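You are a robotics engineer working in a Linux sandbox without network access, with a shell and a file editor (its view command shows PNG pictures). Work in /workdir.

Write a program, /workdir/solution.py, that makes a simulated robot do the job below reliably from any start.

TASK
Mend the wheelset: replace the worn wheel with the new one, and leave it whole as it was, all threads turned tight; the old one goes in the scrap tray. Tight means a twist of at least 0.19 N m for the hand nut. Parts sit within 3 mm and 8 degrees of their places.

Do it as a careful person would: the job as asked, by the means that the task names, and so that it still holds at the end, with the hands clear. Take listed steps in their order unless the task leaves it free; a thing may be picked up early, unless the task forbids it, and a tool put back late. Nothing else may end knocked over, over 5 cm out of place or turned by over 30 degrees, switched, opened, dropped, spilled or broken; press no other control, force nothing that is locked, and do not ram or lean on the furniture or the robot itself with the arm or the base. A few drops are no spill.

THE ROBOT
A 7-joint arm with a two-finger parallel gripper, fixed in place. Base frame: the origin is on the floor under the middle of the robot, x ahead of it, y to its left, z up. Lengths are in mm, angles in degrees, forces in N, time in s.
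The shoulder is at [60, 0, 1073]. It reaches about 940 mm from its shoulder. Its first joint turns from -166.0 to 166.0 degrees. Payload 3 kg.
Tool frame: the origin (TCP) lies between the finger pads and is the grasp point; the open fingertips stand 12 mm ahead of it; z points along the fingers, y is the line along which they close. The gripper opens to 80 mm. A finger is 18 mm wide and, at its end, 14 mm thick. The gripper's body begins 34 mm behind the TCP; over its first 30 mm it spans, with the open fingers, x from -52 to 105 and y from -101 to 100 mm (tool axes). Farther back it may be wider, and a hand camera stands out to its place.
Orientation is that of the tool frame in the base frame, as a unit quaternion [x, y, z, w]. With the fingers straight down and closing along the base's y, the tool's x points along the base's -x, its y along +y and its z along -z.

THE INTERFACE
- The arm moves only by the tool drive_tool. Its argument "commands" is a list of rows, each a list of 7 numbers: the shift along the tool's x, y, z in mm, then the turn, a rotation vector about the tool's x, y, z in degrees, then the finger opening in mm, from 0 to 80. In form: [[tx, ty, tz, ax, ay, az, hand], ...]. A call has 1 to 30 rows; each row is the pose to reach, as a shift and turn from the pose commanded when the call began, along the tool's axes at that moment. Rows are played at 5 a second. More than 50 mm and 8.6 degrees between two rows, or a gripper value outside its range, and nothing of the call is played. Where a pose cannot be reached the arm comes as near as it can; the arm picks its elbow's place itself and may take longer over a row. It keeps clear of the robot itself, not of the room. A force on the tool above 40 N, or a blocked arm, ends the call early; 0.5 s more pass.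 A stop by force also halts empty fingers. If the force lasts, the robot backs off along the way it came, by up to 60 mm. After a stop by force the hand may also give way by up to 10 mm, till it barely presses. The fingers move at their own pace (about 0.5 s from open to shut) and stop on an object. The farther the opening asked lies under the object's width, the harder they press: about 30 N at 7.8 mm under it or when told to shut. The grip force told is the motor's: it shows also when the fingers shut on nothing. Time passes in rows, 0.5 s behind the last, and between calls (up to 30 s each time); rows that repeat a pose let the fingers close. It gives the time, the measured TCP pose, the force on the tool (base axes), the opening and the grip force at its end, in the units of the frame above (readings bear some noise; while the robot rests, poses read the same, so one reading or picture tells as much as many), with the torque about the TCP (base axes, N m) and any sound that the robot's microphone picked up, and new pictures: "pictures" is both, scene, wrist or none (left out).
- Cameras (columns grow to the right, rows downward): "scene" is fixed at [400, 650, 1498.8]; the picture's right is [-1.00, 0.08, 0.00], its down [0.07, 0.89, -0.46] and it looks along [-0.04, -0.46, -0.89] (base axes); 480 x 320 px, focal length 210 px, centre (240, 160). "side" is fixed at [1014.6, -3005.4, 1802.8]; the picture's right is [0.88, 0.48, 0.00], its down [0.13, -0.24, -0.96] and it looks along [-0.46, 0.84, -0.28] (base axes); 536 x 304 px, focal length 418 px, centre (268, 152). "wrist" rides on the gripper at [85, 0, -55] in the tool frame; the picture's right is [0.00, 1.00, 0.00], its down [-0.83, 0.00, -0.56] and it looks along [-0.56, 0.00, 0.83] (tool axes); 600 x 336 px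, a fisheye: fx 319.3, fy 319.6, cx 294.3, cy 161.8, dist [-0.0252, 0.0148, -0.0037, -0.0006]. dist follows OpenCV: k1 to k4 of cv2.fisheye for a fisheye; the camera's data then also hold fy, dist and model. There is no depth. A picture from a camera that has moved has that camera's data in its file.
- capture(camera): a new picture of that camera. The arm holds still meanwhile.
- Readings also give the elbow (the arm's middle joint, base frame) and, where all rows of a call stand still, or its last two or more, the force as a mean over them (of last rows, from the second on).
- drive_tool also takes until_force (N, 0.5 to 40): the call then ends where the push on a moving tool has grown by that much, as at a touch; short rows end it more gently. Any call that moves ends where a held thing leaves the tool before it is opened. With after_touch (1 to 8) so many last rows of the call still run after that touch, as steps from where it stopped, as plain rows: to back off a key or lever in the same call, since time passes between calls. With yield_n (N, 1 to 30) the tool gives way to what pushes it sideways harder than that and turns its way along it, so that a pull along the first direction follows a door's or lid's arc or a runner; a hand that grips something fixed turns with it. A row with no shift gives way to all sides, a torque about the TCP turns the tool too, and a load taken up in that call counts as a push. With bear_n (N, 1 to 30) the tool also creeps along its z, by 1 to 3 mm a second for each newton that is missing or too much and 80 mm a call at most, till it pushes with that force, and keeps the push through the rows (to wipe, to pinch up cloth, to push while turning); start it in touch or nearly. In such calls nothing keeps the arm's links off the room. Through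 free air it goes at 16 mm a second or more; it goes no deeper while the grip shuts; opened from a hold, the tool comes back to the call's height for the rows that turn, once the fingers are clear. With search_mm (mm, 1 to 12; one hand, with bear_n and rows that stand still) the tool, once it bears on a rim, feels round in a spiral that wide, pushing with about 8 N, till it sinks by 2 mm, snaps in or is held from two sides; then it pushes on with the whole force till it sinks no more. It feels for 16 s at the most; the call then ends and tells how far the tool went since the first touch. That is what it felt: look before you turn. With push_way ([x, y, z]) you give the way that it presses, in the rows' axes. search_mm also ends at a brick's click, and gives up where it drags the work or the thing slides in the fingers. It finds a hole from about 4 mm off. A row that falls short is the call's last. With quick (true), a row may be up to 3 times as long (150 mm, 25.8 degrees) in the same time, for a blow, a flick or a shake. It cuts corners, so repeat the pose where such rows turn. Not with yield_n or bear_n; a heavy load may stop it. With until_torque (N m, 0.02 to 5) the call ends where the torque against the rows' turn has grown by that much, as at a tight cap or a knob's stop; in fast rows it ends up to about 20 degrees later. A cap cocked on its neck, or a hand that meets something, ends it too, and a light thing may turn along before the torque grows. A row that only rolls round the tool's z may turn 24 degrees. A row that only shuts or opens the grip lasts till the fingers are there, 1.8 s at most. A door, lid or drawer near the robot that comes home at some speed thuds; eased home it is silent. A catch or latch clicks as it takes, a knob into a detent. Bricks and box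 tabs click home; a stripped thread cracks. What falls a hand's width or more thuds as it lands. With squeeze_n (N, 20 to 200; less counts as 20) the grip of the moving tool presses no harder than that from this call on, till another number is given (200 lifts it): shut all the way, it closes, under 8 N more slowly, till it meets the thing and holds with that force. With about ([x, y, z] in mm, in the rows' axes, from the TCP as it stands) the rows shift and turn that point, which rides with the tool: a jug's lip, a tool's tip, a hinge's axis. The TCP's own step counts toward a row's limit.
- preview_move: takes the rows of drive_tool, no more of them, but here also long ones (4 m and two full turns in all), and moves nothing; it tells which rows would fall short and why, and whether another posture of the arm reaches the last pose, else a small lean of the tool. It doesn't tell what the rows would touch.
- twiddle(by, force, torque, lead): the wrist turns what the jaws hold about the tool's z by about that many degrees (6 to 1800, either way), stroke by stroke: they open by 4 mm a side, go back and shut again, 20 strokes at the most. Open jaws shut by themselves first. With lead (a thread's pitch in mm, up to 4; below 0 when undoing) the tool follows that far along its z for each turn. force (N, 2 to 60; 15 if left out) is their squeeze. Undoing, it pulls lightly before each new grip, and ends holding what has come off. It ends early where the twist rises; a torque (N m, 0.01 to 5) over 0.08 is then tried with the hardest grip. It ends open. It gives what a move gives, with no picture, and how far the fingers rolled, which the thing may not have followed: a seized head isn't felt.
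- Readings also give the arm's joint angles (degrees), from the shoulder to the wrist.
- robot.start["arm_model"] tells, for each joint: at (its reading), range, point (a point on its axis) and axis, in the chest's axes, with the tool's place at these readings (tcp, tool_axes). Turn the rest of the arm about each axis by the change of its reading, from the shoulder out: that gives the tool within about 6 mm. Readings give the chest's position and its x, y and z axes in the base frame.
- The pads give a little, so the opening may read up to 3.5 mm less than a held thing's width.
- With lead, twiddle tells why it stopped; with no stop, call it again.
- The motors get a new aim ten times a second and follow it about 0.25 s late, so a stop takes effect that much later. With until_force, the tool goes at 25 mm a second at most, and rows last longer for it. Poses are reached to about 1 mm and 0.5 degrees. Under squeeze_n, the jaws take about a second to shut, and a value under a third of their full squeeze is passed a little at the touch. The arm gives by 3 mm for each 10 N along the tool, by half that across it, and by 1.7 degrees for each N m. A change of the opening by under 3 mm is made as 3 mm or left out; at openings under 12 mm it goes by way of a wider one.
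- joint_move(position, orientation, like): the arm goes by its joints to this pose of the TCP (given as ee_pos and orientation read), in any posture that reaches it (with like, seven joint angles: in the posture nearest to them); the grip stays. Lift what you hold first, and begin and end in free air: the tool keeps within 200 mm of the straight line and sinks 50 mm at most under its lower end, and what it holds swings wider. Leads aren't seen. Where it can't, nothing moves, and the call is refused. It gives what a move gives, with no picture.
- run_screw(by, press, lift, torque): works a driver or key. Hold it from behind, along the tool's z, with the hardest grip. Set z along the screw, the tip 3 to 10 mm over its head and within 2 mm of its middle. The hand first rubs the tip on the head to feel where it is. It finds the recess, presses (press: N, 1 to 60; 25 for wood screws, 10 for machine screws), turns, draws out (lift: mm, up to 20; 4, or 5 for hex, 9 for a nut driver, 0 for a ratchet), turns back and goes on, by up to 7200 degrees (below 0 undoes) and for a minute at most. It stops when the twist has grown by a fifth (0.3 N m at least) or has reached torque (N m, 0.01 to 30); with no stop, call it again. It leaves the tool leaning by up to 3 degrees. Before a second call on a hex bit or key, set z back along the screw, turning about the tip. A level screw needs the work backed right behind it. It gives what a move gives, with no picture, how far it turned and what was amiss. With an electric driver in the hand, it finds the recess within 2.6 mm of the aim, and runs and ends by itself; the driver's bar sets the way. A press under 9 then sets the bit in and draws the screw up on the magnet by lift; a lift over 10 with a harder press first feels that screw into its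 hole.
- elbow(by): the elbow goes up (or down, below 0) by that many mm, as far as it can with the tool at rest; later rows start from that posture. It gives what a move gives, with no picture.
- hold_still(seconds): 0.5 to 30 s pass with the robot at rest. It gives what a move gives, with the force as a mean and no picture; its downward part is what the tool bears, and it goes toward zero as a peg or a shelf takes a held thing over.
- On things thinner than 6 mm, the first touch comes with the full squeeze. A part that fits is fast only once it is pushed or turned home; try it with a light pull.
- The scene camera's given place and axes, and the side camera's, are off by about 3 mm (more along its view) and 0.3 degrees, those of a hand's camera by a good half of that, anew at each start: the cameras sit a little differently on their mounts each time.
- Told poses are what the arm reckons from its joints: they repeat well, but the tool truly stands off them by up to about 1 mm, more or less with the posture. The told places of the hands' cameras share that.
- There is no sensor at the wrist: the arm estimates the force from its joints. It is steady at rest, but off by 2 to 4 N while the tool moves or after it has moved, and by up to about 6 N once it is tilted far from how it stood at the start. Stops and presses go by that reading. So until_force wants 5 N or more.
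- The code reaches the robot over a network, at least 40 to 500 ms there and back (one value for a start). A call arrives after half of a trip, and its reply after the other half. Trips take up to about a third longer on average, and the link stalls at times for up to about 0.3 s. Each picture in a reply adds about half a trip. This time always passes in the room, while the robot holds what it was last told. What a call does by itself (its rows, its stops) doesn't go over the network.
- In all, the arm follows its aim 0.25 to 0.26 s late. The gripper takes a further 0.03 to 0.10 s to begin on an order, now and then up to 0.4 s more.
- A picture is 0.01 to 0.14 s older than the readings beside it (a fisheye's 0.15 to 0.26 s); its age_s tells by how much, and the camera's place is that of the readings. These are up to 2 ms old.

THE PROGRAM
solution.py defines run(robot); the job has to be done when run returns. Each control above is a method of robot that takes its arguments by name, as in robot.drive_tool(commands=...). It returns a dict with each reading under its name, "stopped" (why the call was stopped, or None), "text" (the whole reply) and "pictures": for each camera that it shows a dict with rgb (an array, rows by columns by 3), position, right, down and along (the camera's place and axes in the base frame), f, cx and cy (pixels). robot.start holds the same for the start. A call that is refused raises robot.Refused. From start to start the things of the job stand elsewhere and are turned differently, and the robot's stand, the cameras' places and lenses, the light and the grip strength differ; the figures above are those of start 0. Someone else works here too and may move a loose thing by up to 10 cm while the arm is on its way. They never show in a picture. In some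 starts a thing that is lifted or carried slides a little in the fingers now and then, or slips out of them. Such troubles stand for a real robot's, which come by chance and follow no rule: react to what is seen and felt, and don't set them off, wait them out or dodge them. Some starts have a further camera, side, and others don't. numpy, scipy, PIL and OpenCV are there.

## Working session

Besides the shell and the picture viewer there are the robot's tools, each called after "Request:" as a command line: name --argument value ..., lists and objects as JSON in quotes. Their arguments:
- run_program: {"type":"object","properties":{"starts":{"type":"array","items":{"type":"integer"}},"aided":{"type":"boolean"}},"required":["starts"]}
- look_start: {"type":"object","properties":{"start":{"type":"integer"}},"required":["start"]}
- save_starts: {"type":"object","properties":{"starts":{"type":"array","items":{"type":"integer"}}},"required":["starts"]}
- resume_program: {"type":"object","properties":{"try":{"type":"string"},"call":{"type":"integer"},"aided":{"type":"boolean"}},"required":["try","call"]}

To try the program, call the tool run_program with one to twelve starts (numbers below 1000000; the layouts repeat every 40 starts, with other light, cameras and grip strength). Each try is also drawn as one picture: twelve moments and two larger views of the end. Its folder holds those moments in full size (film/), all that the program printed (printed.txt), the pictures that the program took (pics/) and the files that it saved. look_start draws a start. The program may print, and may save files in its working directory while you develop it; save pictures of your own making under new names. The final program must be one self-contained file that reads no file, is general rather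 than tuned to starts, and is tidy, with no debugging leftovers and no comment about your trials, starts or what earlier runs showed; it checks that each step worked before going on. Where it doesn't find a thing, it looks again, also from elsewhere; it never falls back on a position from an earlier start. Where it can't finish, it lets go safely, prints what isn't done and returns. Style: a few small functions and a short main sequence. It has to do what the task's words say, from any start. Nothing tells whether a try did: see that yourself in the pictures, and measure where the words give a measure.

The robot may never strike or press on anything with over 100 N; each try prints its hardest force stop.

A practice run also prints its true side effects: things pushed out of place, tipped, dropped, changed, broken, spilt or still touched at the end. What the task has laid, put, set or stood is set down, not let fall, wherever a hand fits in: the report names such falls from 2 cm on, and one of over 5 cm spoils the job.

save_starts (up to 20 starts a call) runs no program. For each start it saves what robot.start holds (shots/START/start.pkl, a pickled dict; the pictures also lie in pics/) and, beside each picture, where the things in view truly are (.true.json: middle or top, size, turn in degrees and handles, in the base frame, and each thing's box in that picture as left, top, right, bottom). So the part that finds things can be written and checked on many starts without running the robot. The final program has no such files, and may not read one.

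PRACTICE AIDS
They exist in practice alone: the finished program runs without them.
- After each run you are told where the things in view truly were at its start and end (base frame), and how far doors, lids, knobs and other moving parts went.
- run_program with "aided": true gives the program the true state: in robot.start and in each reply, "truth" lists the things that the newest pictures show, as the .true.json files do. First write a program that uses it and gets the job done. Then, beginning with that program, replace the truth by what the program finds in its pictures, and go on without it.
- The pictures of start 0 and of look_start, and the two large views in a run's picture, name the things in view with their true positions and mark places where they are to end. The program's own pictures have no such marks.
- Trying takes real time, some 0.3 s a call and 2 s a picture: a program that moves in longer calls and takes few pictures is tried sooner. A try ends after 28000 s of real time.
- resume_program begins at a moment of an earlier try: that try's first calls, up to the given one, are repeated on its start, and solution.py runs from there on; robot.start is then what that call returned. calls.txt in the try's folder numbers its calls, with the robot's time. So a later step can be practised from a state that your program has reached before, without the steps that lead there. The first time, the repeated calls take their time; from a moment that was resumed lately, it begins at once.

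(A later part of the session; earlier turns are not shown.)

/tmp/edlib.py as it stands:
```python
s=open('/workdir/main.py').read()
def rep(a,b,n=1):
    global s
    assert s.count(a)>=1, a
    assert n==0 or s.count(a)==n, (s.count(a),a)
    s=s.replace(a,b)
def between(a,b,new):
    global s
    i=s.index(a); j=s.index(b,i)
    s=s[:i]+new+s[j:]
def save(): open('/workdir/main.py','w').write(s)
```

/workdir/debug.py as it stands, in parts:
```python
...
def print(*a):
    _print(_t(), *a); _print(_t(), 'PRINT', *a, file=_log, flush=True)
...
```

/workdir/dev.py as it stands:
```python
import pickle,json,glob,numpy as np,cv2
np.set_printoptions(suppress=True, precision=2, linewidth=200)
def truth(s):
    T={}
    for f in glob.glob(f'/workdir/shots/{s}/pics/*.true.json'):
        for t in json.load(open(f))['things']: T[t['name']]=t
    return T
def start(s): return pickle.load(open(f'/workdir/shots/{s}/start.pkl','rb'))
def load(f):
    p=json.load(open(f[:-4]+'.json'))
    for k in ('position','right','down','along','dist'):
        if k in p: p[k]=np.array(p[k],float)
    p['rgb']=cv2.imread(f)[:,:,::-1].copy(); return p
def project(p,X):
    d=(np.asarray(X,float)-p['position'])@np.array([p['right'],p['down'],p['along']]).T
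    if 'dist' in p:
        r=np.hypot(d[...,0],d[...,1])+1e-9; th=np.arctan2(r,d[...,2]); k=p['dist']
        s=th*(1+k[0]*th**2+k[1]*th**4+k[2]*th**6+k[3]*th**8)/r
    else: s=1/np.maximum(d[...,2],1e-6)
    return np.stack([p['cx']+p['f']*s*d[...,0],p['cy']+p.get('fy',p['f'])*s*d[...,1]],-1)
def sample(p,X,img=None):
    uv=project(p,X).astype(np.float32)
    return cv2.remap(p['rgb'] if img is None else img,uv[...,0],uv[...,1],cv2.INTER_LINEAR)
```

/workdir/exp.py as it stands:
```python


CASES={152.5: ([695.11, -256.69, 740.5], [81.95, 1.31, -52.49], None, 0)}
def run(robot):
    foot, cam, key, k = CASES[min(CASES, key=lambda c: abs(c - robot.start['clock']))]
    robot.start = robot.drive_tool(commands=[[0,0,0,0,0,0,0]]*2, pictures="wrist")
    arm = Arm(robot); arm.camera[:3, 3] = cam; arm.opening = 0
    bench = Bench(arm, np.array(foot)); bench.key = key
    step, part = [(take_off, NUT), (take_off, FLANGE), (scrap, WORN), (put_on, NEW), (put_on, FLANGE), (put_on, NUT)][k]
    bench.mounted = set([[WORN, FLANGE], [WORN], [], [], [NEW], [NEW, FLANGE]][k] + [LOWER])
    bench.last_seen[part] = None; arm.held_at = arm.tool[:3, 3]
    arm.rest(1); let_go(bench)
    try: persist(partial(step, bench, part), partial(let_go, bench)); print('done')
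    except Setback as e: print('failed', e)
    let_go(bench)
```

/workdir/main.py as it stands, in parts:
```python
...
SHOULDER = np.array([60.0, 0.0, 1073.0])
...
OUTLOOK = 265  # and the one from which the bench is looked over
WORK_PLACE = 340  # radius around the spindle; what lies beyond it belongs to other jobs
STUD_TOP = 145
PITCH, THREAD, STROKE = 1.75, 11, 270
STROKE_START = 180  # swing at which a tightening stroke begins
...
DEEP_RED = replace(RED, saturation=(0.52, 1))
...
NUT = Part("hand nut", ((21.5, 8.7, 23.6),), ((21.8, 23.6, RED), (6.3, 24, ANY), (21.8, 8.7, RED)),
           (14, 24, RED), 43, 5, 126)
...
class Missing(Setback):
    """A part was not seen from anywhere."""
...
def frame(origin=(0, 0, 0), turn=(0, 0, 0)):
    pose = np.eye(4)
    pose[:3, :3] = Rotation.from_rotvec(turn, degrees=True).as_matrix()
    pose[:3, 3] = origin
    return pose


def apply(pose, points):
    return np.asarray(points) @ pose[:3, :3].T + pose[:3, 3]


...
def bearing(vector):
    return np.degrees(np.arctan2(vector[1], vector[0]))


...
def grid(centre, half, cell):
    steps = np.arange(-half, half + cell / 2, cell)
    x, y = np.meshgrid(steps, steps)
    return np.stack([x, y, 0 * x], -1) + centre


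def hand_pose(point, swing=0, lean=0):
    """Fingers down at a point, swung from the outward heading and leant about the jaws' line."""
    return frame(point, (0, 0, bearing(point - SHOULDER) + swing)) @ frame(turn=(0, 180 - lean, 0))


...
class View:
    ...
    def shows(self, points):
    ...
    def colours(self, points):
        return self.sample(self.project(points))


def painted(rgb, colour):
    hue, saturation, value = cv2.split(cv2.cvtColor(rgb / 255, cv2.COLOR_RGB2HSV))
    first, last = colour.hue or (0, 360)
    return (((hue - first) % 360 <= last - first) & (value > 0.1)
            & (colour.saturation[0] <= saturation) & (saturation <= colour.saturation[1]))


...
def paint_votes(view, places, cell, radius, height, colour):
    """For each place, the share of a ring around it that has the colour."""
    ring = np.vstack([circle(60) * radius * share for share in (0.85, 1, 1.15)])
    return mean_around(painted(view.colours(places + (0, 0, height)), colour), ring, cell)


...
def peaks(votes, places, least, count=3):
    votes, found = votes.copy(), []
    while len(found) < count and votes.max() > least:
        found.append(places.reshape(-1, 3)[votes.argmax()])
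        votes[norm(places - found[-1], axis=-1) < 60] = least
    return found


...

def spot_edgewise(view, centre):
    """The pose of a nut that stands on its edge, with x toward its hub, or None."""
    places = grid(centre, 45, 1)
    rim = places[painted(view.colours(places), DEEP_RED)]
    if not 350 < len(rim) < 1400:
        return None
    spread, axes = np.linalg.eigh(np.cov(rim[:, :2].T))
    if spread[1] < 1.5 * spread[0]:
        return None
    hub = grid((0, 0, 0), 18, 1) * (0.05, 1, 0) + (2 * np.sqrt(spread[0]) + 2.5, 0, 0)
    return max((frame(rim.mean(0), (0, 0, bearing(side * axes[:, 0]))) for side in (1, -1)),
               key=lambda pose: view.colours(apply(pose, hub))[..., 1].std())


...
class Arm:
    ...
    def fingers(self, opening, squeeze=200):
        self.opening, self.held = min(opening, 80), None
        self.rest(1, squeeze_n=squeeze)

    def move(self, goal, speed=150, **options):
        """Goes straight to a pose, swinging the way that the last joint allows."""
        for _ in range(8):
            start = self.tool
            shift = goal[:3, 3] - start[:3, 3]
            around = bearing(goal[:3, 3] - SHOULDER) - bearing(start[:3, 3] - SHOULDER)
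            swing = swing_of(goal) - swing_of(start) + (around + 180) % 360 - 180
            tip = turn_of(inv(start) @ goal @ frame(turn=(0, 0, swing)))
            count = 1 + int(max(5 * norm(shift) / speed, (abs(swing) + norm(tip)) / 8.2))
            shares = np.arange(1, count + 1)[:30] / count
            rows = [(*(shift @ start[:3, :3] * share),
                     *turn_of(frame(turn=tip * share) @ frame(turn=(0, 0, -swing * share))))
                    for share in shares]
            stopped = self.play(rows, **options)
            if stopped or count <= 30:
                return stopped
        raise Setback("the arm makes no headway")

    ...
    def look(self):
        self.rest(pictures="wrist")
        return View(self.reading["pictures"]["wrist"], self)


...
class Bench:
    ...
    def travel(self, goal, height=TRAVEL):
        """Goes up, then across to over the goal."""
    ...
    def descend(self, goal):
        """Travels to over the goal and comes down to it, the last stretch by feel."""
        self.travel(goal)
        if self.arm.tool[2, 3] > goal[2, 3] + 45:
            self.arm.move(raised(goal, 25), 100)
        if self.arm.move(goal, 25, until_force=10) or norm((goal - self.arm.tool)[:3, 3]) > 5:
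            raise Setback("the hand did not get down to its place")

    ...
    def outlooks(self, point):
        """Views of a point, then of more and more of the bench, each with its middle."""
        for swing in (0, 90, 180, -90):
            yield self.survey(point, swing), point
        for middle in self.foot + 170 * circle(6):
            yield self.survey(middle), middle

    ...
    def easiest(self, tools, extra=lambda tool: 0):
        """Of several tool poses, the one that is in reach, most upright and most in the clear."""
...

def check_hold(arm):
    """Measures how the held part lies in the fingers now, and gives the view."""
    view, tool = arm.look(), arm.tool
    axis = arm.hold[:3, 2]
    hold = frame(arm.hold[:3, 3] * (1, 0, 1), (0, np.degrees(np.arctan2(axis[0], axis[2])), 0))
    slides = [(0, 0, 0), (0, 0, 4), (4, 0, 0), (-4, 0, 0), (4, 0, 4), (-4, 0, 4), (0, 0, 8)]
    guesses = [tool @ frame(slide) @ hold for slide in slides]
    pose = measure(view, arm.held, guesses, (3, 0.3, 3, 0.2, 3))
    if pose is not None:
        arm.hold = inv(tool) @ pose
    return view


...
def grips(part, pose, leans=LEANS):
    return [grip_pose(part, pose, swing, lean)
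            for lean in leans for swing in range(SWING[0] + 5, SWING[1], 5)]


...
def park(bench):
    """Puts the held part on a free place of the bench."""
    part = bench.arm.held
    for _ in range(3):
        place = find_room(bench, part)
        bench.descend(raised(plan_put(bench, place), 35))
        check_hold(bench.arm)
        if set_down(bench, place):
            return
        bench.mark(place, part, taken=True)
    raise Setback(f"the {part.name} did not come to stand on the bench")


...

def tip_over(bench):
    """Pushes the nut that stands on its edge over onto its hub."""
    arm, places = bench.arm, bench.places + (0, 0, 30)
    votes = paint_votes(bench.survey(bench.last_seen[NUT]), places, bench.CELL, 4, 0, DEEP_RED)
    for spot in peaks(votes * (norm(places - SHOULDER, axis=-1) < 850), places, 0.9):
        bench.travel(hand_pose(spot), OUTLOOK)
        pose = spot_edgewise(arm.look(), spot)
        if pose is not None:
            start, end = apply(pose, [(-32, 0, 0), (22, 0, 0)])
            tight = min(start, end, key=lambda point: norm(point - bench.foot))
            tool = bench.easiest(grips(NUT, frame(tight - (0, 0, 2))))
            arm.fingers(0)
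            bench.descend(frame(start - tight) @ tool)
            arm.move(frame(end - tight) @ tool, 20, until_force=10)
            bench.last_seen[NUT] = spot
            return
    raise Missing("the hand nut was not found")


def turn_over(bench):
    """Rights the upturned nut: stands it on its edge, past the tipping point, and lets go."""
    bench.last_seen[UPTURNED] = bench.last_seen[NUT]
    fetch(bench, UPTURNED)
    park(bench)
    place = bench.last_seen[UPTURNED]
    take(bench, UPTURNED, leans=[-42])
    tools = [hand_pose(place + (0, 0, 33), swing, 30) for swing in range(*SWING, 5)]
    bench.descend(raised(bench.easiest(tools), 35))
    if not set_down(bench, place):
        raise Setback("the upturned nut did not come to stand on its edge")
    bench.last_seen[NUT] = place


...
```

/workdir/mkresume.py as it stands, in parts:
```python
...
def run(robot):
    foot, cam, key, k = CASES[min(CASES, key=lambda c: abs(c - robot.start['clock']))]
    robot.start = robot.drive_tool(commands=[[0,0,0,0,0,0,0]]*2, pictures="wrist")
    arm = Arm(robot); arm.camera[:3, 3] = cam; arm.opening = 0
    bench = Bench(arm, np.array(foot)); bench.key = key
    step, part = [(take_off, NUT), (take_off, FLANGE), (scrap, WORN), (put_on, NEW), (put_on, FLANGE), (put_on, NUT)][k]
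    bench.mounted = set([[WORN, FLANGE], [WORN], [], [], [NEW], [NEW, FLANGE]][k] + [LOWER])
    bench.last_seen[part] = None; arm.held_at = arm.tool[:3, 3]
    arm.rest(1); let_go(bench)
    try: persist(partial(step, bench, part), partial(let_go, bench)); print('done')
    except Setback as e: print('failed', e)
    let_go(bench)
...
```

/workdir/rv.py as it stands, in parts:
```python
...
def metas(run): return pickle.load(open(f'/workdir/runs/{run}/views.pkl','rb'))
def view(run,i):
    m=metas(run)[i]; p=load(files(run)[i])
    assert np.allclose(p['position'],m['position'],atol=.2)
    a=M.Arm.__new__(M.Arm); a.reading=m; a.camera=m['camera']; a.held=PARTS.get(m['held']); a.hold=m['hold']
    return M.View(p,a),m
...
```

View /workdir/v/a.png

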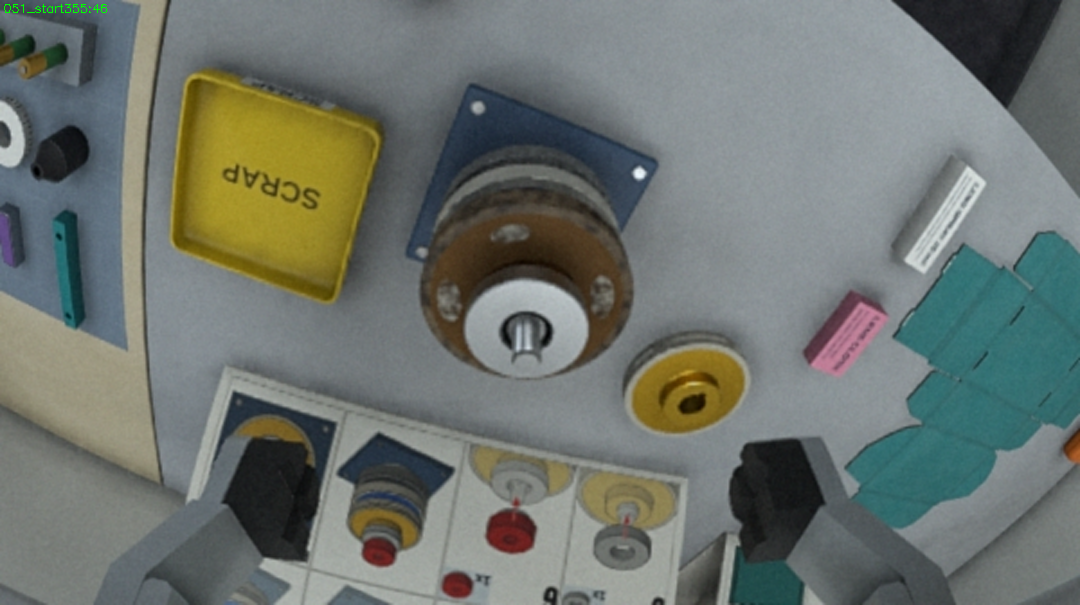

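```bash
cd /workdir && cat > t10.py <<'E'
from rv import *
import re
from numpy.linalg import norm
cases={'051_start355':([695.11,-256.69,740.5],[534,-249],304,9e9),'050_start329':([440.21,573.45,741.6],None,0,292),'046_start352':(None,None,0,9e9),'048_start335':([221,589,740.5],[220,675],0,420),'034_start322':(None,None,171,330)}
for run,(foot,nut,t0,t1) in cases.items():
    L=open(f'runs/{run}/log.txt').read()
    if foot is None: foot=re.search(r'FOOT \[([^]]*)\]',L).group(1).split()
    foot=np.array(foot,float)
    m=re.search(r'(\S+) +-> spot_edgewise \[\[(.*)\]\n \[(.*)\]',L)
    if nut is None and m: nut=[float(m.group(k).split()[3]) for k in (2,3)]; t1=float(m.group(1)); t0=max(t0,t1-135 if '050' in run else t1-75)
    places=M.grid(foot,400,2.5)+(0,0,30); print('==',run,nut)
    for i,me in enumerate(metas(run)):
        if me['held'] or not t0<=me['clock']<=t1 or me['ee_pos'][2]<930: continue
        v,_=view(run,i)
        for s in M.peaks(M.paint_votes(v,places,2.5,4,0,M.DEEP_RED),places,0.9,6):
            d=(v.eye-s)[:2]
            if norm(d)>190: continue
            g=M.grid(s,45,1); rim=g[M.painted(v.colours(g),M.DEEP_RED)]
            if not 300<len(rim)<1600: continue
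            sp,ax=np.linalg.eigh(np.cov(rim[:,:2].T)); real=norm(rim.mean(0)[:2]-nut)<40
            if real or sp[1]>1.5*sp[0]:
                print('NUT ' if real else 'other',i,np.int32(rim.mean(0)[:2]-foot[:2]),'reach',int(norm(s-M.SHOULDER)),'cam',int(norm(d)),'off rim',int(np.degrees(np.arccos(abs(d@ax[:,1])/norm(d)))),'n',len(rim),'sd',np.sqrt(sp).round(1),'ratio',round(sp[1]/sp[0],1),'shown',v.shows(rim).mean().round(2))
E
timeout 500 python3 t10.py
```

```text
== 051_start355 [534, -249]
NUT  25 [-158    1] reach 633 cam 157 off rim 27 n 818 sd [ 5.7 12.4] ratio 4.7 shown 1.0
NUT  32 [-166    5] reach 625 cam 168 off rim 4 n 658 sd [ 4.2 13. ] ratio 9.5 shown 1.0
NUT  37 [-159    2] reach 633 cam 158 off rim 28 n 792 sd [ 5.5 12.4] ratio 5.1 shown 1.0
NUT  43 [-166    5] reach 620 cam 163 off rim 5 n 664 sd [ 4.2 13. ] ratio 9.4 shown 1.0
NUT  48 [-158    2] reach 633 cam 157 off rim 27 n 792 sd [ 5.6 12.4] ratio 4.9 shown 1.0
NUT  56 [-166    5] reach 625 cam 169 off rim 4 n 661 sd [ 4.2 13. ] ratio 9.6 shown 1.0
NUT  61 [-158    2] reach 633 cam 157 off rim 28 n 783 sd [ 5.4 12.5] ratio 5.3 shown 1.0
NUT  67 [-166    5] reach 620 cam 163 off rim 5 n 662 sd [ 4.2 13. ] ratio 9.4 shown 1.0
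== 050_start329 [424.04, 461.06]
NUT  0 [ -15 -112] reach 650 cam 64 off rim 68 n 1054 sd [ 7.7 11. ] ratio 2.1 shown 1.0
NUT  1 [  -8 -110] reach 653 cam 165 off rim 2 n 1589 sd [10.5 12.1] ratio 1.3 shown 1.0
NUT  3 [ -12 -107] reach 651 cam 96 off rim 3 n 1473 sd [10.4 11.3] ratio 1.2 shown 1.0
NUT  4 [ -17 -106] reach 651 cam 180 off rim 12 n 1261 sd [ 8.4 12.1] ratio 2.1 shown 1.0
other 10 [-87 246] reach 910 cam 121 off rim 31 n 1461 sd [ 9.  13.2] ratio 2.1 shown 1.0
other 10 [ 41 304] reach 1006 cam 160 off rim 18 n 704 sd [ 6.  10.5] ratio 3.1 shown 0.83
NUT  13 [ -15 -114] reach 650 cam 122 off rim 34 n 1105 sd [ 7.6 11.7] ratio 2.4 shown 1.0
NUT  14 [ -16 -112] reach 650 cam 63 off rim 73 n 1062 sd [ 7.7 11. ] ratio 2.0 shown 1.0
NUT  15 [  -8 -110] reach 653 cam 166 off rim 1 n 1593 sd [10.5 12.1] ratio 1.3 shown 1.0
NUT  17 [ -17 -106] reach 651 cam 180 off rim 12 n 1267 sd [ 8.4 12.1] ratio 2.1 shown 1.0
NUT  23 [ -14 -114] reach 650 cam 122 off rim 33 n 1113 sd [ 7.6 11.7] ratio 2.3 shown 1.0
NUT  24 [ -15 -111] reach 650 cam 63 off rim 69 n 1058 sd [ 7.7 11. ] ratio 2.0 shown 1.0
NUT  25 [ -16 -112] reach 650 cam 82 off rim 64 n 1025 sd [ 7.4 11.1] ratio 2.2 shown 1.0
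== 046_start352 [689.38, 169.19]
NUT  34 [112 -91] reach 714 cam 91 off rim 18 n 714 sd [ 5.5 12.1] ratio 4.9 shown 0.88
NUT  35 [115 -89] reach 714 cam 143 off rim 65 n 745 sd [ 5.2 11.7] ratio 5.0 shown 1.0
NUT  36 [115 -88] reach 718 cam 107 off rim 61 n 734 sd [ 5.3 11.7] ratio 4.9 shown 1.0
other 38 [229 155] reach 887 cam 123 off rim 33 n 1558 sd [ 9.2 13.7] ratio 2.2 shown 1.0
NUT  44 [116 -91] reach 716 cam 88 off rim 78 n 724 sd [ 5.2 11.9] ratio 5.2 shown 1.0
other 44 [205 -50] reach 797 cam 178 off rim 23 n 892 sd [ 8.  10.6] ratio 1.7 shown 1.0
== 048_start335 [220, 675]
other 1 [312  76] reach 860 cam 178 off rim 17 n 817 sd [ 7.4 10.7] ratio 2.1 shown 1.0
NUT  7 [32 79] reach 749 cam 184 off rim 59 n 960 sd [ 9.7 12.3] ratio 1.6 shown 1.0
other 7 [172 226] reach 911 cam 102 off rim 80 n 1306 sd [12.1 22.7] ratio 3.5 shown 1.0
other 7 [209 243] reach 961 cam 125 off rim 26 n 847 sd [ 9.6 12.9] ratio 1.8 shown 1.0
NUT  8 [ 3 76] reach 738 cam 122 off rim 24 n 303 sd [ 5.2 11.3] ratio 4.7 shown 1.0
other 14 [312  76] reach 860 cam 178 off rim 18 n 823 sd [ 7.5 10.7] ratio 2.0 shown 1.0
NUT  15 [27 77] reach 762 cam 59 off rim 58 n 596 sd [ 9.4 12.8] ratio 1.9 shown 1.0
NUT  18 [20 84] reach 766 cam 62 off rim 80 n 673 sd [ 8.7 12.5] ratio 2.0 shown 1.0
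NUT  19 [28 75] reach 756 cam 63 off rim 60 n 592 sd [ 9.6 13.1] ratio 1.9 shown 1.0
other 21 [312  76] reach 860 cam 178 off rim 18 n 812 sd [ 7.4 10.8] ratio 2.1 shown 1.0
NUT  27 [32 79] reach 749 cam 184 off rim 61 n 959 sd [ 9.6 12.2] ratio 1.6 shown 1.0
other 27 [171 227] reach 911 cam 102 off rim 80 n 1288 sd [12.2 22.2] ratio 3.3 shown 1.0
other 27 [209 244] reach 961 cam 126 off rim 30 n 863 sd [ 9.7 13.6] ratio 2.0 shown 1.0
other 34 [312  76] reach 860 cam 178 off rim 17 n 817 sd [ 7.4 10.8] ratio 2.1 shown 1.0
NUT  35 [26 77] reach 762 cam 54 off rim 54 n 593 sd [ 9.7 12.9] ratio 1.8 shown 1.0
NUT  38 [20 83] reach 766 cam 62 off rim 88 n 647 sd [ 8.7 12.5] ratio 2.0 shown 1.0
NUT  39 [27 76] reach 756 cam 63 off rim 55 n 581 sd [ 9.7 13.1] ratio 1.8 shown 1.0
== 034_start322 [550.21, 422.12]
NUT  18 [-96 114] reach 699 cam 108 off rim 12 n 657 sd [ 4.4 12.3] ratio 7.7 shown 1.0
NUT  22 [-95 116] reach 702 cam 61 off rim 21 n 680 sd [ 4.7 12.1] ratio 6.7 shown 1.0
NUT  24 [-95 115] reach 700 cam 92 off rim 20 n 666 sd [ 4.6 12.2] ratio 7.2 shown 1.0
```

```bash
cd /workdir && python3 - <<'E'
import sys; sys.path.insert(0,'/tmp')
from edlib import *
rep('def spot_edgewise(view, centre):','def spot_edgewise(view, centre, slenderness):')
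rep('    if spread[1] < 1.5 * spread[0]:','    if spread[1] < slenderness ** 2 * spread[0]:')
rep('''def check_hold(arm):''','''def locate_edgewise(bench):
    """The pose of the nut on its edge. Seen along its rim it is slender, as no picture of it is."""
    arm, places = bench.arm, bench.places + (0, 0, 30)
    for view, _ in bench.outlooks(bench.last_seen[NUT]):
        votes = paint_votes(view, places, bench.CELL, 4, 0, DEEP_RED)
        for spot in peaks(votes * (norm(places - SHOULDER, axis=-1) < 850), places, 0.9):
            bench.travel(hand_pose(spot), OUTLOOK)
            pose = spot_edgewise(arm.look(), spot, 1.2)
            if pose is not None:
                along = (bearing(pose[:3, 1]) - bearing(spot - SHOULDER) + 90) % 180 - 90
                bench.travel(hand_pose(pose[:3, 3], along), OUTLOOK)
                pose = spot_edgewise(arm.look(), pose[:3, 3], 2.1)
            if pose is not None:
                return pose
    raise Missing("the hand nut was not found")


def check_hold(arm):''')
between('def tip_over(', 'def turn_over(', '''def tip_over(bench):
    """Pushes the nut that stands on its edge over onto its hub."""
    start, end = apply(locate_edgewise(bench), [(-32, 0, 0), (22, 0, 0)])
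    bench.last_seen[NUT] = end
    tight = min(start, end, key=lambda point: norm(point - bench.foot))
    tool = bench.easiest(grips(NUT, frame(tight - (0, 0, 2))))
    bench.arm.fingers(0)
    bench.descend(frame(start - tight) @ tool)
    bench.arm.move(frame(end - tight) @ tool, 20, until_force=10)


''')
save()
E
awk 'length>100' main.py; python3 - <<'E'
from rv import *
ims=[]
for run,i,c in [('034_start322',22,(550,422)),('034_start322',24,(550,422)),('034_start322',18,(550,422)),('051_start355',32,(534,-249)),('051_start355',25,(534,-249)),('046_start352',34,(689,169))]:
    v,m=view(run,i); p=M.spot_edgewise(v,np.array([*c,770.5]),2.1)
    print(run,i,None if p is None else (p[:3,3],round(M.bearing(p[:3,0]))))
    im=np.uint8(v.colours(M.grid(np.array([*c,770.5]),45,0.45)))[:,:,::-1].copy()
    if p is not None:
        a,b=[tuple(np.int32((M.apply(p,q)[:2]-c)/0.45+100)) for q in ((0,0,0),(35,0,0))]; cv2.arrowedLine(im,a,b,(0,255,0),1)
    ims.append(im)
cv2.imwrite('v/a.png',np.hstack(ims))
E
grep FOOT runs/046_start355/log.txt >> runs/051_start355/log.txt; python3 mkresume.py 039_start329:153.3:0 034_start322:170.2:0 && python3 - <<'E'
s=open('/workdir/solution.py').read()
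s=s.replace("    for _ in range(8):\n        try:\n            return step()","    for _ in range(3):\n        try:\n            return step()")
open('/workdir/solution.py','w').write(s)
E
python3 -c "import solution"
```

```text
034_start322 22 (array([550.44, 423.16, 770.5 ]), -68)
034_start322 24 (array([550.3 , 422.22, 770.5 ]), -68)
034_start322 18 (array([549.27, 421.43, 770.5 ]), -68)
051_start355 32 (array([ 528.06, -251.31,  770.5 ]), 67)
051_start355 25 (array([ 536.17, -255.23,  770.5 ]), 60)
046_start352 34 (array([685.77, 168.8 , 770.5 ]), -173)
039_start329 call ['96']
034_start322 call ['95']
```

View /workdir/v/a.png

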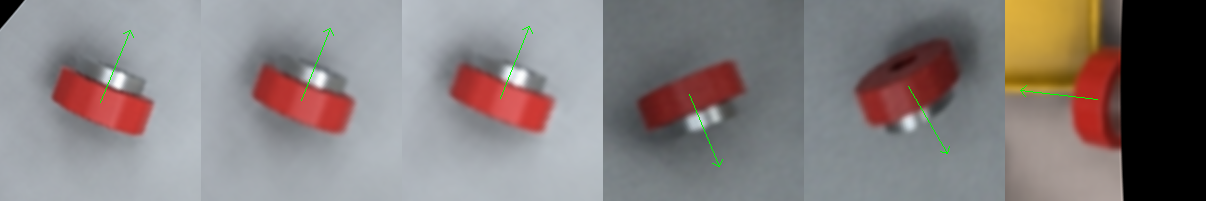

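Request:
resume_program --try "039_start329" --call 96

```text
start 329: the program ran to its end; ended at 819 s after 317 calls; force stops 0; side effects: none; picture: runs/052_start329/film.png
truly, at the start (base frame, mm): roughing wheel middle [440.0, 573.0, 784.0], turned 0.0 degrees; polishing wheel middle [440.0, 573.0, 812.0], turned 0.0 degrees; new wheel middle [285.0, 633.0, 754.0], turned -27.0 degrees; clamp flange middle [440.0, 573.0, 859.0], turned 0.0 degrees; hand nut middle [440.0, 573.0, 878.0], turned 0.0 degrees; worn wheel middle [440.0, 573.0, 840.0], turned 0.0 degrees; scrap tray top [597.0, 618.0, 744.0], turned 180.0 degrees; spray carton middle [170.0, 448.0, 751.0], turned 90.0 degrees; cloth carton middle [172.0, 568.0, 749.0], turned 90.0 degrees; teal mailer right inner wall middle [84.0, 505.0, 741.0], turned to 0.0 degrees (shut 90.0, open 0.0); teal mailer right wall top middle [50.0, 505.0, 741.0], turned to 0.0 degrees (shut 90.0, open 0.0); teal mailer right outer wall middle [15.0, 505.0, 741.0], turned to -0.0 degrees (shut 90.0, open 0.0); teal mailer right front ear middle [5.0, 418.0, 741.0], turned to -0.0 degrees (shut 90.0, open 0.0); teal mailer right back ear middle [5.0, 592.0, 741.0], turned to 0.0 degrees (shut 90.0, open 0.0)
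truly, at the end (base frame, mm): roughing wheel middle [440.0, 573.0, 784.0], turned 0.0 degrees; polishing wheel middle [440.0, 573.0, 812.0], turned 0.0 degrees; new wheel middle [285.0, 633.0, 754.0], turned -27.0 degrees; clamp flange middle [440.0, 573.0, 859.0], turned 0.0 degrees; hand nut middle [423.0, 462.0, 759.0], turned -67.0 degrees; worn wheel middle [440.0, 573.0, 840.0], turned 0.0 degrees; scrap tray top [597.0, 618.0, 744.0], turned 180.0 degrees; spray carton middle [170.0, 448.0, 751.0], turned 90.0 degrees
truly, parts that move: teal mailer right inner wall turns from 90 (shut) to 0 (open) degrees: 0 at the start, 0 to 0 on the way, 0 at the end; teal mailer right wall top turns from 90 (shut) to 0 (open) degrees: 0 at the start, 0 to 0 on the way, 0 at the end; teal mailer right outer wall turns from 90 (shut) to 0 (open) degrees: -0 at the start, -0 to -0 on the way, -0 at the end; teal mailer right front ear turns from 90 (shut) to 0 (open) degrees: -0 at the start, -0 to -0 on the way, -0 at the end; teal mailer right back ear turns from 90 (shut) to 0 (open) degrees: 0 at the start, 0 to 0 on the way, 0 at the end; teal mailer right lid wing turns from 90 (shut) to 0 (open) degrees: 0 at the start, 0 to 0 on the way, 0 at the end
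 371.2 setback: the hand nut was not found
 589.8 setback: the hand nut was not found
 811.9 setback: the hand nut was not found
 815.7 failed too many setbacks
```

```bash
cd /workdir; grep -B1 -A1 '>> spot_edgewise' runs/052_start329/log.txt | grep -E 'VIEW|->' | head -8 | cut -c1-90; python3 - <<'E'
from rv import *
import re
run='052_start329'; L=open(f'runs/{run}/log.txt').read()
idx=[int(i) for i in re.findall(r'VIEW (\d+)\n.*>> spot_edgewise',L)][:4]
ims=[]; c=np.array([423,462,771.6])
for i in idx:
    v,m=view(run,i); g=M.grid(c,45,1); rim=g[M.painted(v.colours(g),M.DEEP_RED)]
    sp,ax=np.linalg.eigh(np.cov(rim[:,:2].T)); print(i,(v.eye-c),len(rim),np.sqrt(sp),np.sqrt(sp[1]/sp[0]))
    ims.append(np.uint8(v.colours(M.grid(c,45,0.3)))[:,:,::-1].copy())
cv2.imwrite('v/a.png',np.hstack(ims))
E
```

```text
 288.9   VIEW 25
 288.9   -> spot_edgewise [[ -0.91   0.42   0.   423.85]
 292.0   VIEW 26
 292.0   -> spot_edgewise None
 299.5   VIEW 28
 299.5   -> spot_edgewise [[ -0.91   0.42   0.   424.26]
 302.6   VIEW 29
 302.6   -> spot_edgewise None
25 [-50.08 -81.14 288.93] 1029 [ 7.42 11.13] 1.5008763337075057
26 [ 37.44 -75.91 288.89] 1269 [ 9.07 11.2 ] 1.2349547017000815
28 [-47.15 -78.86 288.07] 1042 [ 7.49 11.16] 1.4901244224161767
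29 [ 37.23 -75.99 289.42] 1265 [ 9.05 11.17] 1.233926856403233
```

View /workdir/v/a.png

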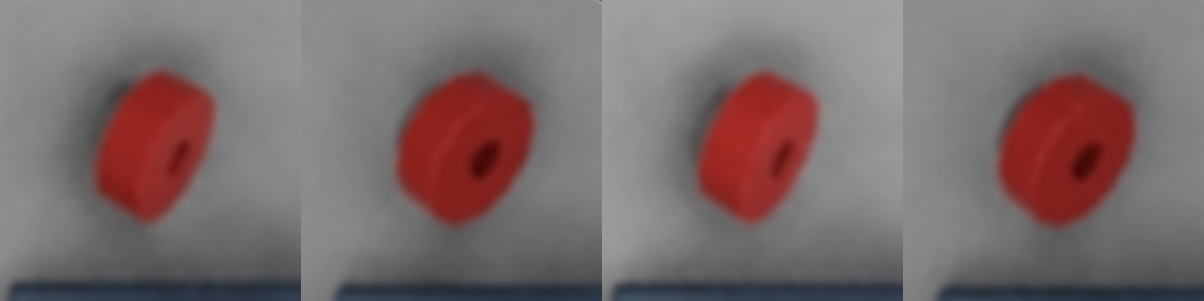

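```bash
cd /workdir && python3 - <<'E'
import sys; sys.path.insert(0,'/tmp')
from edlib import *
rep('''    """The pose of the nut on its edge. Seen along its rim it is slender, as no picture of it is."""''',
    '''    """The pose of the nut on its edge. Far out, a look along its rim tells it from a picture."""''')
rep('''            if pose is not None:
                along =''','''            if pose is not None and norm(spot - bench.foot) > CLOSE_BY:
                along =''')
rep('STUD_TOP = 145\n','CLOSE_BY = 190  # and the one within which the instruction card shows no nut\nSTUD_TOP = 145\n')
save()
E
awk 'length>100' main.py; python3 mkresume.py 039_start329:153.3:0 034_start322:170.2:0 && python3 - <<'E'
s=open('/workdir/solution.py').read()
s=s.replace("    for _ in range(8):\n        try:\n            return step()","    for _ in range(2):\n        try:\n            return step()")
s=s.replace("    robot.start = robot.drive_tool(","    global CLOSE_BY\n    if robot.start['clock'] > 162: CLOSE_BY = 0\n    robot.start = robot.drive_tool(")
open('/workdir/solution.py','w').write(s)
E
python3 -c "import solution"
```

```text
039_start329 call ['96']
034_start322 call ['95']
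```

Request:
resume_program --try "039_start329" --call 96

```text
start 329: the program ran to its end; ended at 346 s after 95 calls; force stops 0; side effects: none; picture: runs/053_start329/film.png
truly, at the start (base frame, mm): roughing wheel middle [440.0, 573.0, 784.0], turned 0.0 degrees; polishing wheel middle [440.0, 573.0, 812.0], turned 0.0 degrees; new wheel middle [285.0, 633.0, 754.0], turned -27.0 degrees; clamp flange middle [440.0, 573.0, 859.0], turned 0.0 degrees; hand nut middle [440.0, 573.0, 878.0], turned 0.0 degrees; worn wheel middle [440.0, 573.0, 840.0], turned 0.0 degrees; scrap tray top [597.0, 618.0, 744.0], turned 180.0 degrees; spray carton middle [170.0, 448.0, 751.0], turned 90.0 degrees; cloth carton middle [172.0, 568.0, 749.0], turned 90.0 degrees; teal mailer right inner wall middle [84.0, 505.0, 741.0], turned to 0.0 degrees (shut 90.0, open 0.0); teal mailer right wall top middle [50.0, 505.0, 741.0], turned to 0.0 degrees (shut 90.0, open 0.0); teal mailer right outer wall middle [15.0, 505.0, 741.0], turned to -0.0 degrees (shut 90.0, open 0.0); teal mailer right front ear middle [5.0, 418.0, 741.0], turned to -0.0 degrees (shut 90.0, open 0.0); teal mailer right back ear middle [5.0, 592.0, 741.0], turned to 0.0 degrees (shut 90.0, open 0.0)
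truly, at the end (base frame, mm): roughing wheel middle [440.0, 573.0, 784.0], turned 0.0 degrees; polishing wheel middle [440.0, 573.0, 812.0], turned 0.0 degrees; new wheel middle [285.0, 633.0, 754.0], turned -27.0 degrees; clamp flange middle [440.0, 573.0, 859.0], turned 0.0 degrees; hand nut middle [315.0, 473.0, 752.0], turned -77.0 degrees; worn wheel middle [440.0, 573.0, 840.0], turned 0.0 degrees; scrap tray top [597.0, 618.0, 744.0], turned 180.0 degrees; spray carton middle [170.0, 448.0, 751.0], turned 90.0 degrees
truly, parts that move: teal mailer right inner wall turns from 90 (shut) to 0 (open) degrees: 0 at the start, 0 to 0 on the way, 0 at the end; teal mailer right wall top turns from 90 (shut) to 0 (open) degrees: 0 at the start, 0 to 0 on the way, 0 at the end; teal mailer right outer wall turns from 90 (shut) to 0 (open) degrees: -0 at the start, -0 to -0 on the way, -0 at the end; teal mailer right front ear turns from 90 (shut) to 0 (open) degrees: -0 at the start, -0 to -0 on the way, -0 at the end; teal mailer right back ear turns from 90 (shut) to 0 (open) degrees: 0 at the start, 0 to 0 on the way, 0 at the end; teal mailer right lid wing turns from 90 (shut) to 0 (open) degrees: 0 at the start, 0 to 0 on the way, 0 at the end
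 340.8 done
```

Request:
resume_program --try "034_start322" --call 95

```text
start 322: the program ran to its end; ended at 383 s after 93 calls; force stops 0; side effects: none; picture: runs/054_start322/film.png
truly, at the start (base frame, mm): roughing wheel middle [646.0, 306.0, 784.0], turned -45.0 degrees; polishing wheel middle [646.0, 306.0, 812.0], turned -45.0 degrees; new wheel middle [704.0, 417.0, 754.0], turned 117.0 degrees; clamp flange middle [646.0, 306.0, 859.0], turned -45.0 degrees; hand nut middle [646.0, 306.0, 878.0], turned -45.0 degrees; worn wheel middle [646.0, 306.0, 840.0], turned -45.0 degrees; scrap tray top [788.0, 227.0, 744.0], turned 135.0 degrees
truly, at the end (base frame, mm): roughing wheel middle [646.0, 306.0, 784.0], turned -45.0 degrees; polishing wheel middle [646.0, 306.0, 812.0], turned -45.0 degrees; new wheel middle [704.0, 417.0, 754.0], turned 117.0 degrees; clamp flange middle [646.0, 306.0, 859.0], turned -45.0 degrees; hand nut middle [506.0, 229.0, 752.0], turned 97.0 degrees; worn wheel middle [646.0, 306.0, 840.0], turned -45.0 degrees; scrap tray top [788.0, 227.0, 744.0], turned 135.0 degrees
truly, parts that move: teal mailer right inner wall turns from 90 (shut) to 0 (open) degrees: 0 at the start, 0 to 0 on the way, 0 at the end; teal mailer right wall top turns from 90 (shut) to 0 (open) degrees: 0 at the start, 0 to 0 on the way, 0 at the end; teal mailer right outer wall turns from 90 (shut) to 0 (open) degrees: -0 at the start, -0 to -0 on the way, -0 at the end; teal mailer right back ear turns from 90 (shut) to 0 (open) degrees: 0 at the start, 0 to 0 on the way, 0 at the end; teal mailer right front ear turns from 90 (shut) to 0 (open) degrees: -0 at the start, -0 to -0 on the way, -0 at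 the end; teal mailer right lid wing turns from 90 (shut) to 0 (open) degrees: 0 at the start, 0 to 0 on the way, 0 at the end; teal mailer back wall turns from 90 (shut) to 0 (open) degrees: -0 at the start, -0 to -0 on the way, -0 at the end
 376.1 done
```

```bash
cd /workdir && for r in 053_start329 054_start322; do echo == $r; grep -E '>> (tip_over|park|draw_clear)|PRINT|-> spot_edge' runs/$r/log.txt | cut -c1-90; done; cp main.py main_v10.py; cp main.py solution.py; python3 -c "import solution; print('ok')"; awk 'length>100' solution.py; diff main_v9.py solution.py | grep '^>' | cut -c3-; md5sum solution.py
```

```text
== 053_start329
 285.0 >> tip_over
 291.1   -> spot_edgewise [[ -0.91   0.42   0.   424.14]
 325.4 >> park
 340.8 PRINT done
== 054_start322
 302.6 >> tip_over
 312.7   -> spot_edgewise [[  0.37   0.93   0.   549.88]
 315.4   -> spot_edgewise [[  0.34   0.94   0.   550.44]
 358.7 >> park
 376.1 PRINT done
ok
FINGERTIP, FINGER_THICKNESS = 12, 14
PLAY = 18  # by how much the open fingers are wider than a part
CLOSE_BY = 190  # and the one within which the instruction card shows no nut
def edge_field(view, places, colour):
    """For each place, the outward normal of the picture's edge there, as a complex number."""
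    slope = -(right + 1j * down)
    return slope * view.shows_bench(places) / np.hypot(abs(slope), 2)


def edge_votes(field, cell, outline, normals, colour):
    """For each place, how well the edges follow an outline around it."""
    normals = normals[:, 0] + 1j * normals[:, 1]
        field, normals = field ** 2, normals ** 2
    return (mean_around(field.real, outline, cell, normals.real)
            + mean_around(field.imag, outline, cell, normals.imag))
    votes = sum(edge_votes(edge_field(view, places + (0, 0, height), colour), cell,
                           radius * circle(90), circle(90), colour)
                for radius, height, colour in part.edges[:2]) / 2
    """The pose of the tray, found by its rim, or None."""
    field = edge_field(view, places + (0, 0, TRAY_RIM), YELLOW)
    votes = [edge_votes(field, cell, apply(turn, outline), apply(turn, normals), YELLOW)
             for turn in turns]
    if np.max(votes) < (0.3 if view.arm.held else 0.5):
        return None
    turn, row, column = np.unravel_index(np.argmax(votes), np.shape(votes))
    return frame(places[row, column]) @ turns[turn]
def spot_edgewise(view, centre, slenderness):
    if spread[1] < slenderness ** 2 * spread[0]:
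        self.tray = None  # its pose
        """Looks at a point from above, and notes the tray and where the bench is bare."""
        if not self.arm.held and (tray := spot_tray(view, self.foot, 300)) is not None:
            self.tray = tray
    def beyond_rim(self, points):
        """How far points are outside the tray's walls; below 0 is inside them."""
        if self.tray is None:
            return np.inf
        return abs(apply(inv(self.tray), points)[..., :2]).max(-1) - TRAY_SIDE / 2

    def catches_tray(self, tool, opening):
        """Whether a wall of the tray would be under the open fingers or between them."""
        reach = np.linspace(-1, 1) * (opening / 2 + FINGER_THICKNESS)
        sweep = apply(tool, [(x, y, FINGERTIP) for x in (-9, 9) for y in reach])
        low = sweep[:, 2] < self.foot[2] + TRAY_RIM
        return (low & (abs(self.beyond_rim(sweep)) < 8)).any()

    """Finds the scrap tray anew, and gives the view that shows it."""
    near = bench.foot if bench.tray is None else bench.tray[:3, 3]
    bench.tray = None
    for view, _ in bench.outlooks(near):
        if bench.tray is not None:
def locate_edgewise(bench):
    """The pose of the nut on its edge. Far out, a look along its rim tells it from a picture."""
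    arm, places = bench.arm, bench.places + (0, 0, 30)
    for view, _ in bench.outlooks(bench.last_seen[NUT]):
        votes = paint_votes(view, places, bench.CELL, 4, 0, DEEP_RED)
        for spot in peaks(votes * (norm(places - SHOULDER, axis=-1) < 850), places, 0.9):
            bench.travel(hand_pose(spot), OUTLOOK)
            pose = spot_edgewise(arm.look(), spot, 1.2)
            if pose is not None and norm(spot - bench.foot) > CLOSE_BY:
                along = (bearing(pose[:3, 1]) - bearing(spot - SHOULDER) + 90) % 180 - 90
                bench.travel(hand_pose(pose[:3, 3], along), OUTLOOK)
                pose = spot_edgewise(arm.look(), pose[:3, 3], 2.1)
            if pose is not None:
                return pose
    raise Missing("the hand nut was not found")


    """The grip with room for the fingers; a tilted part is to face the hand's camera."""
        if bench.catches_tray(tool, part.width + PLAY):
            return np.inf
                + 150 * abs(tool[:3, 1] @ pose[:3, 2]) - 60 * tool[:2, 0] @ pose[:2, 2]
    arm.opening = part.width + PLAY
        arm.fingers(part.width + PLAY)
    if bench.beyond_rim(place) < 0:
        way = spokes(bearing(bench.tray[:3, 3] - place))
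    """Pushes the nut that stands on its edge over onto its hub."""
    start, end = apply(locate_edgewise(bench), [(-32, 0, 0), (22, 0, 0)])
    bench.last_seen[NUT] = end
    tight = min(start, end, key=lambda point: norm(point - bench.foot))
    tool = bench.easiest(grips(NUT, frame(tight - (0, 0, 2))))
    bench.arm.fingers(0)
    bench.descend(frame(start - tight) @ tool)
    bench.arm.move(frame(end - tight) @ tool, 20, until_force=10)
    fetch(bench, UPTURNED)
        try:
        except Missing:
            tip_over(bench)
        floor = apply(bench.tray, (0, 0, TRAY_FLOOR))
        tray = spot_tray(check_hold(bench.arm), bench.tray[:3, 3], 110)
        if tray is not None and norm((tray - bench.tray)[:3, 3]) > 12:
    if not spot_part(view, part, apply(bench.tray, (0, 0, TRAY_FLOOR)), 18):
dc0d6e164437f54bf2a56632964a29a5  solution.py
```

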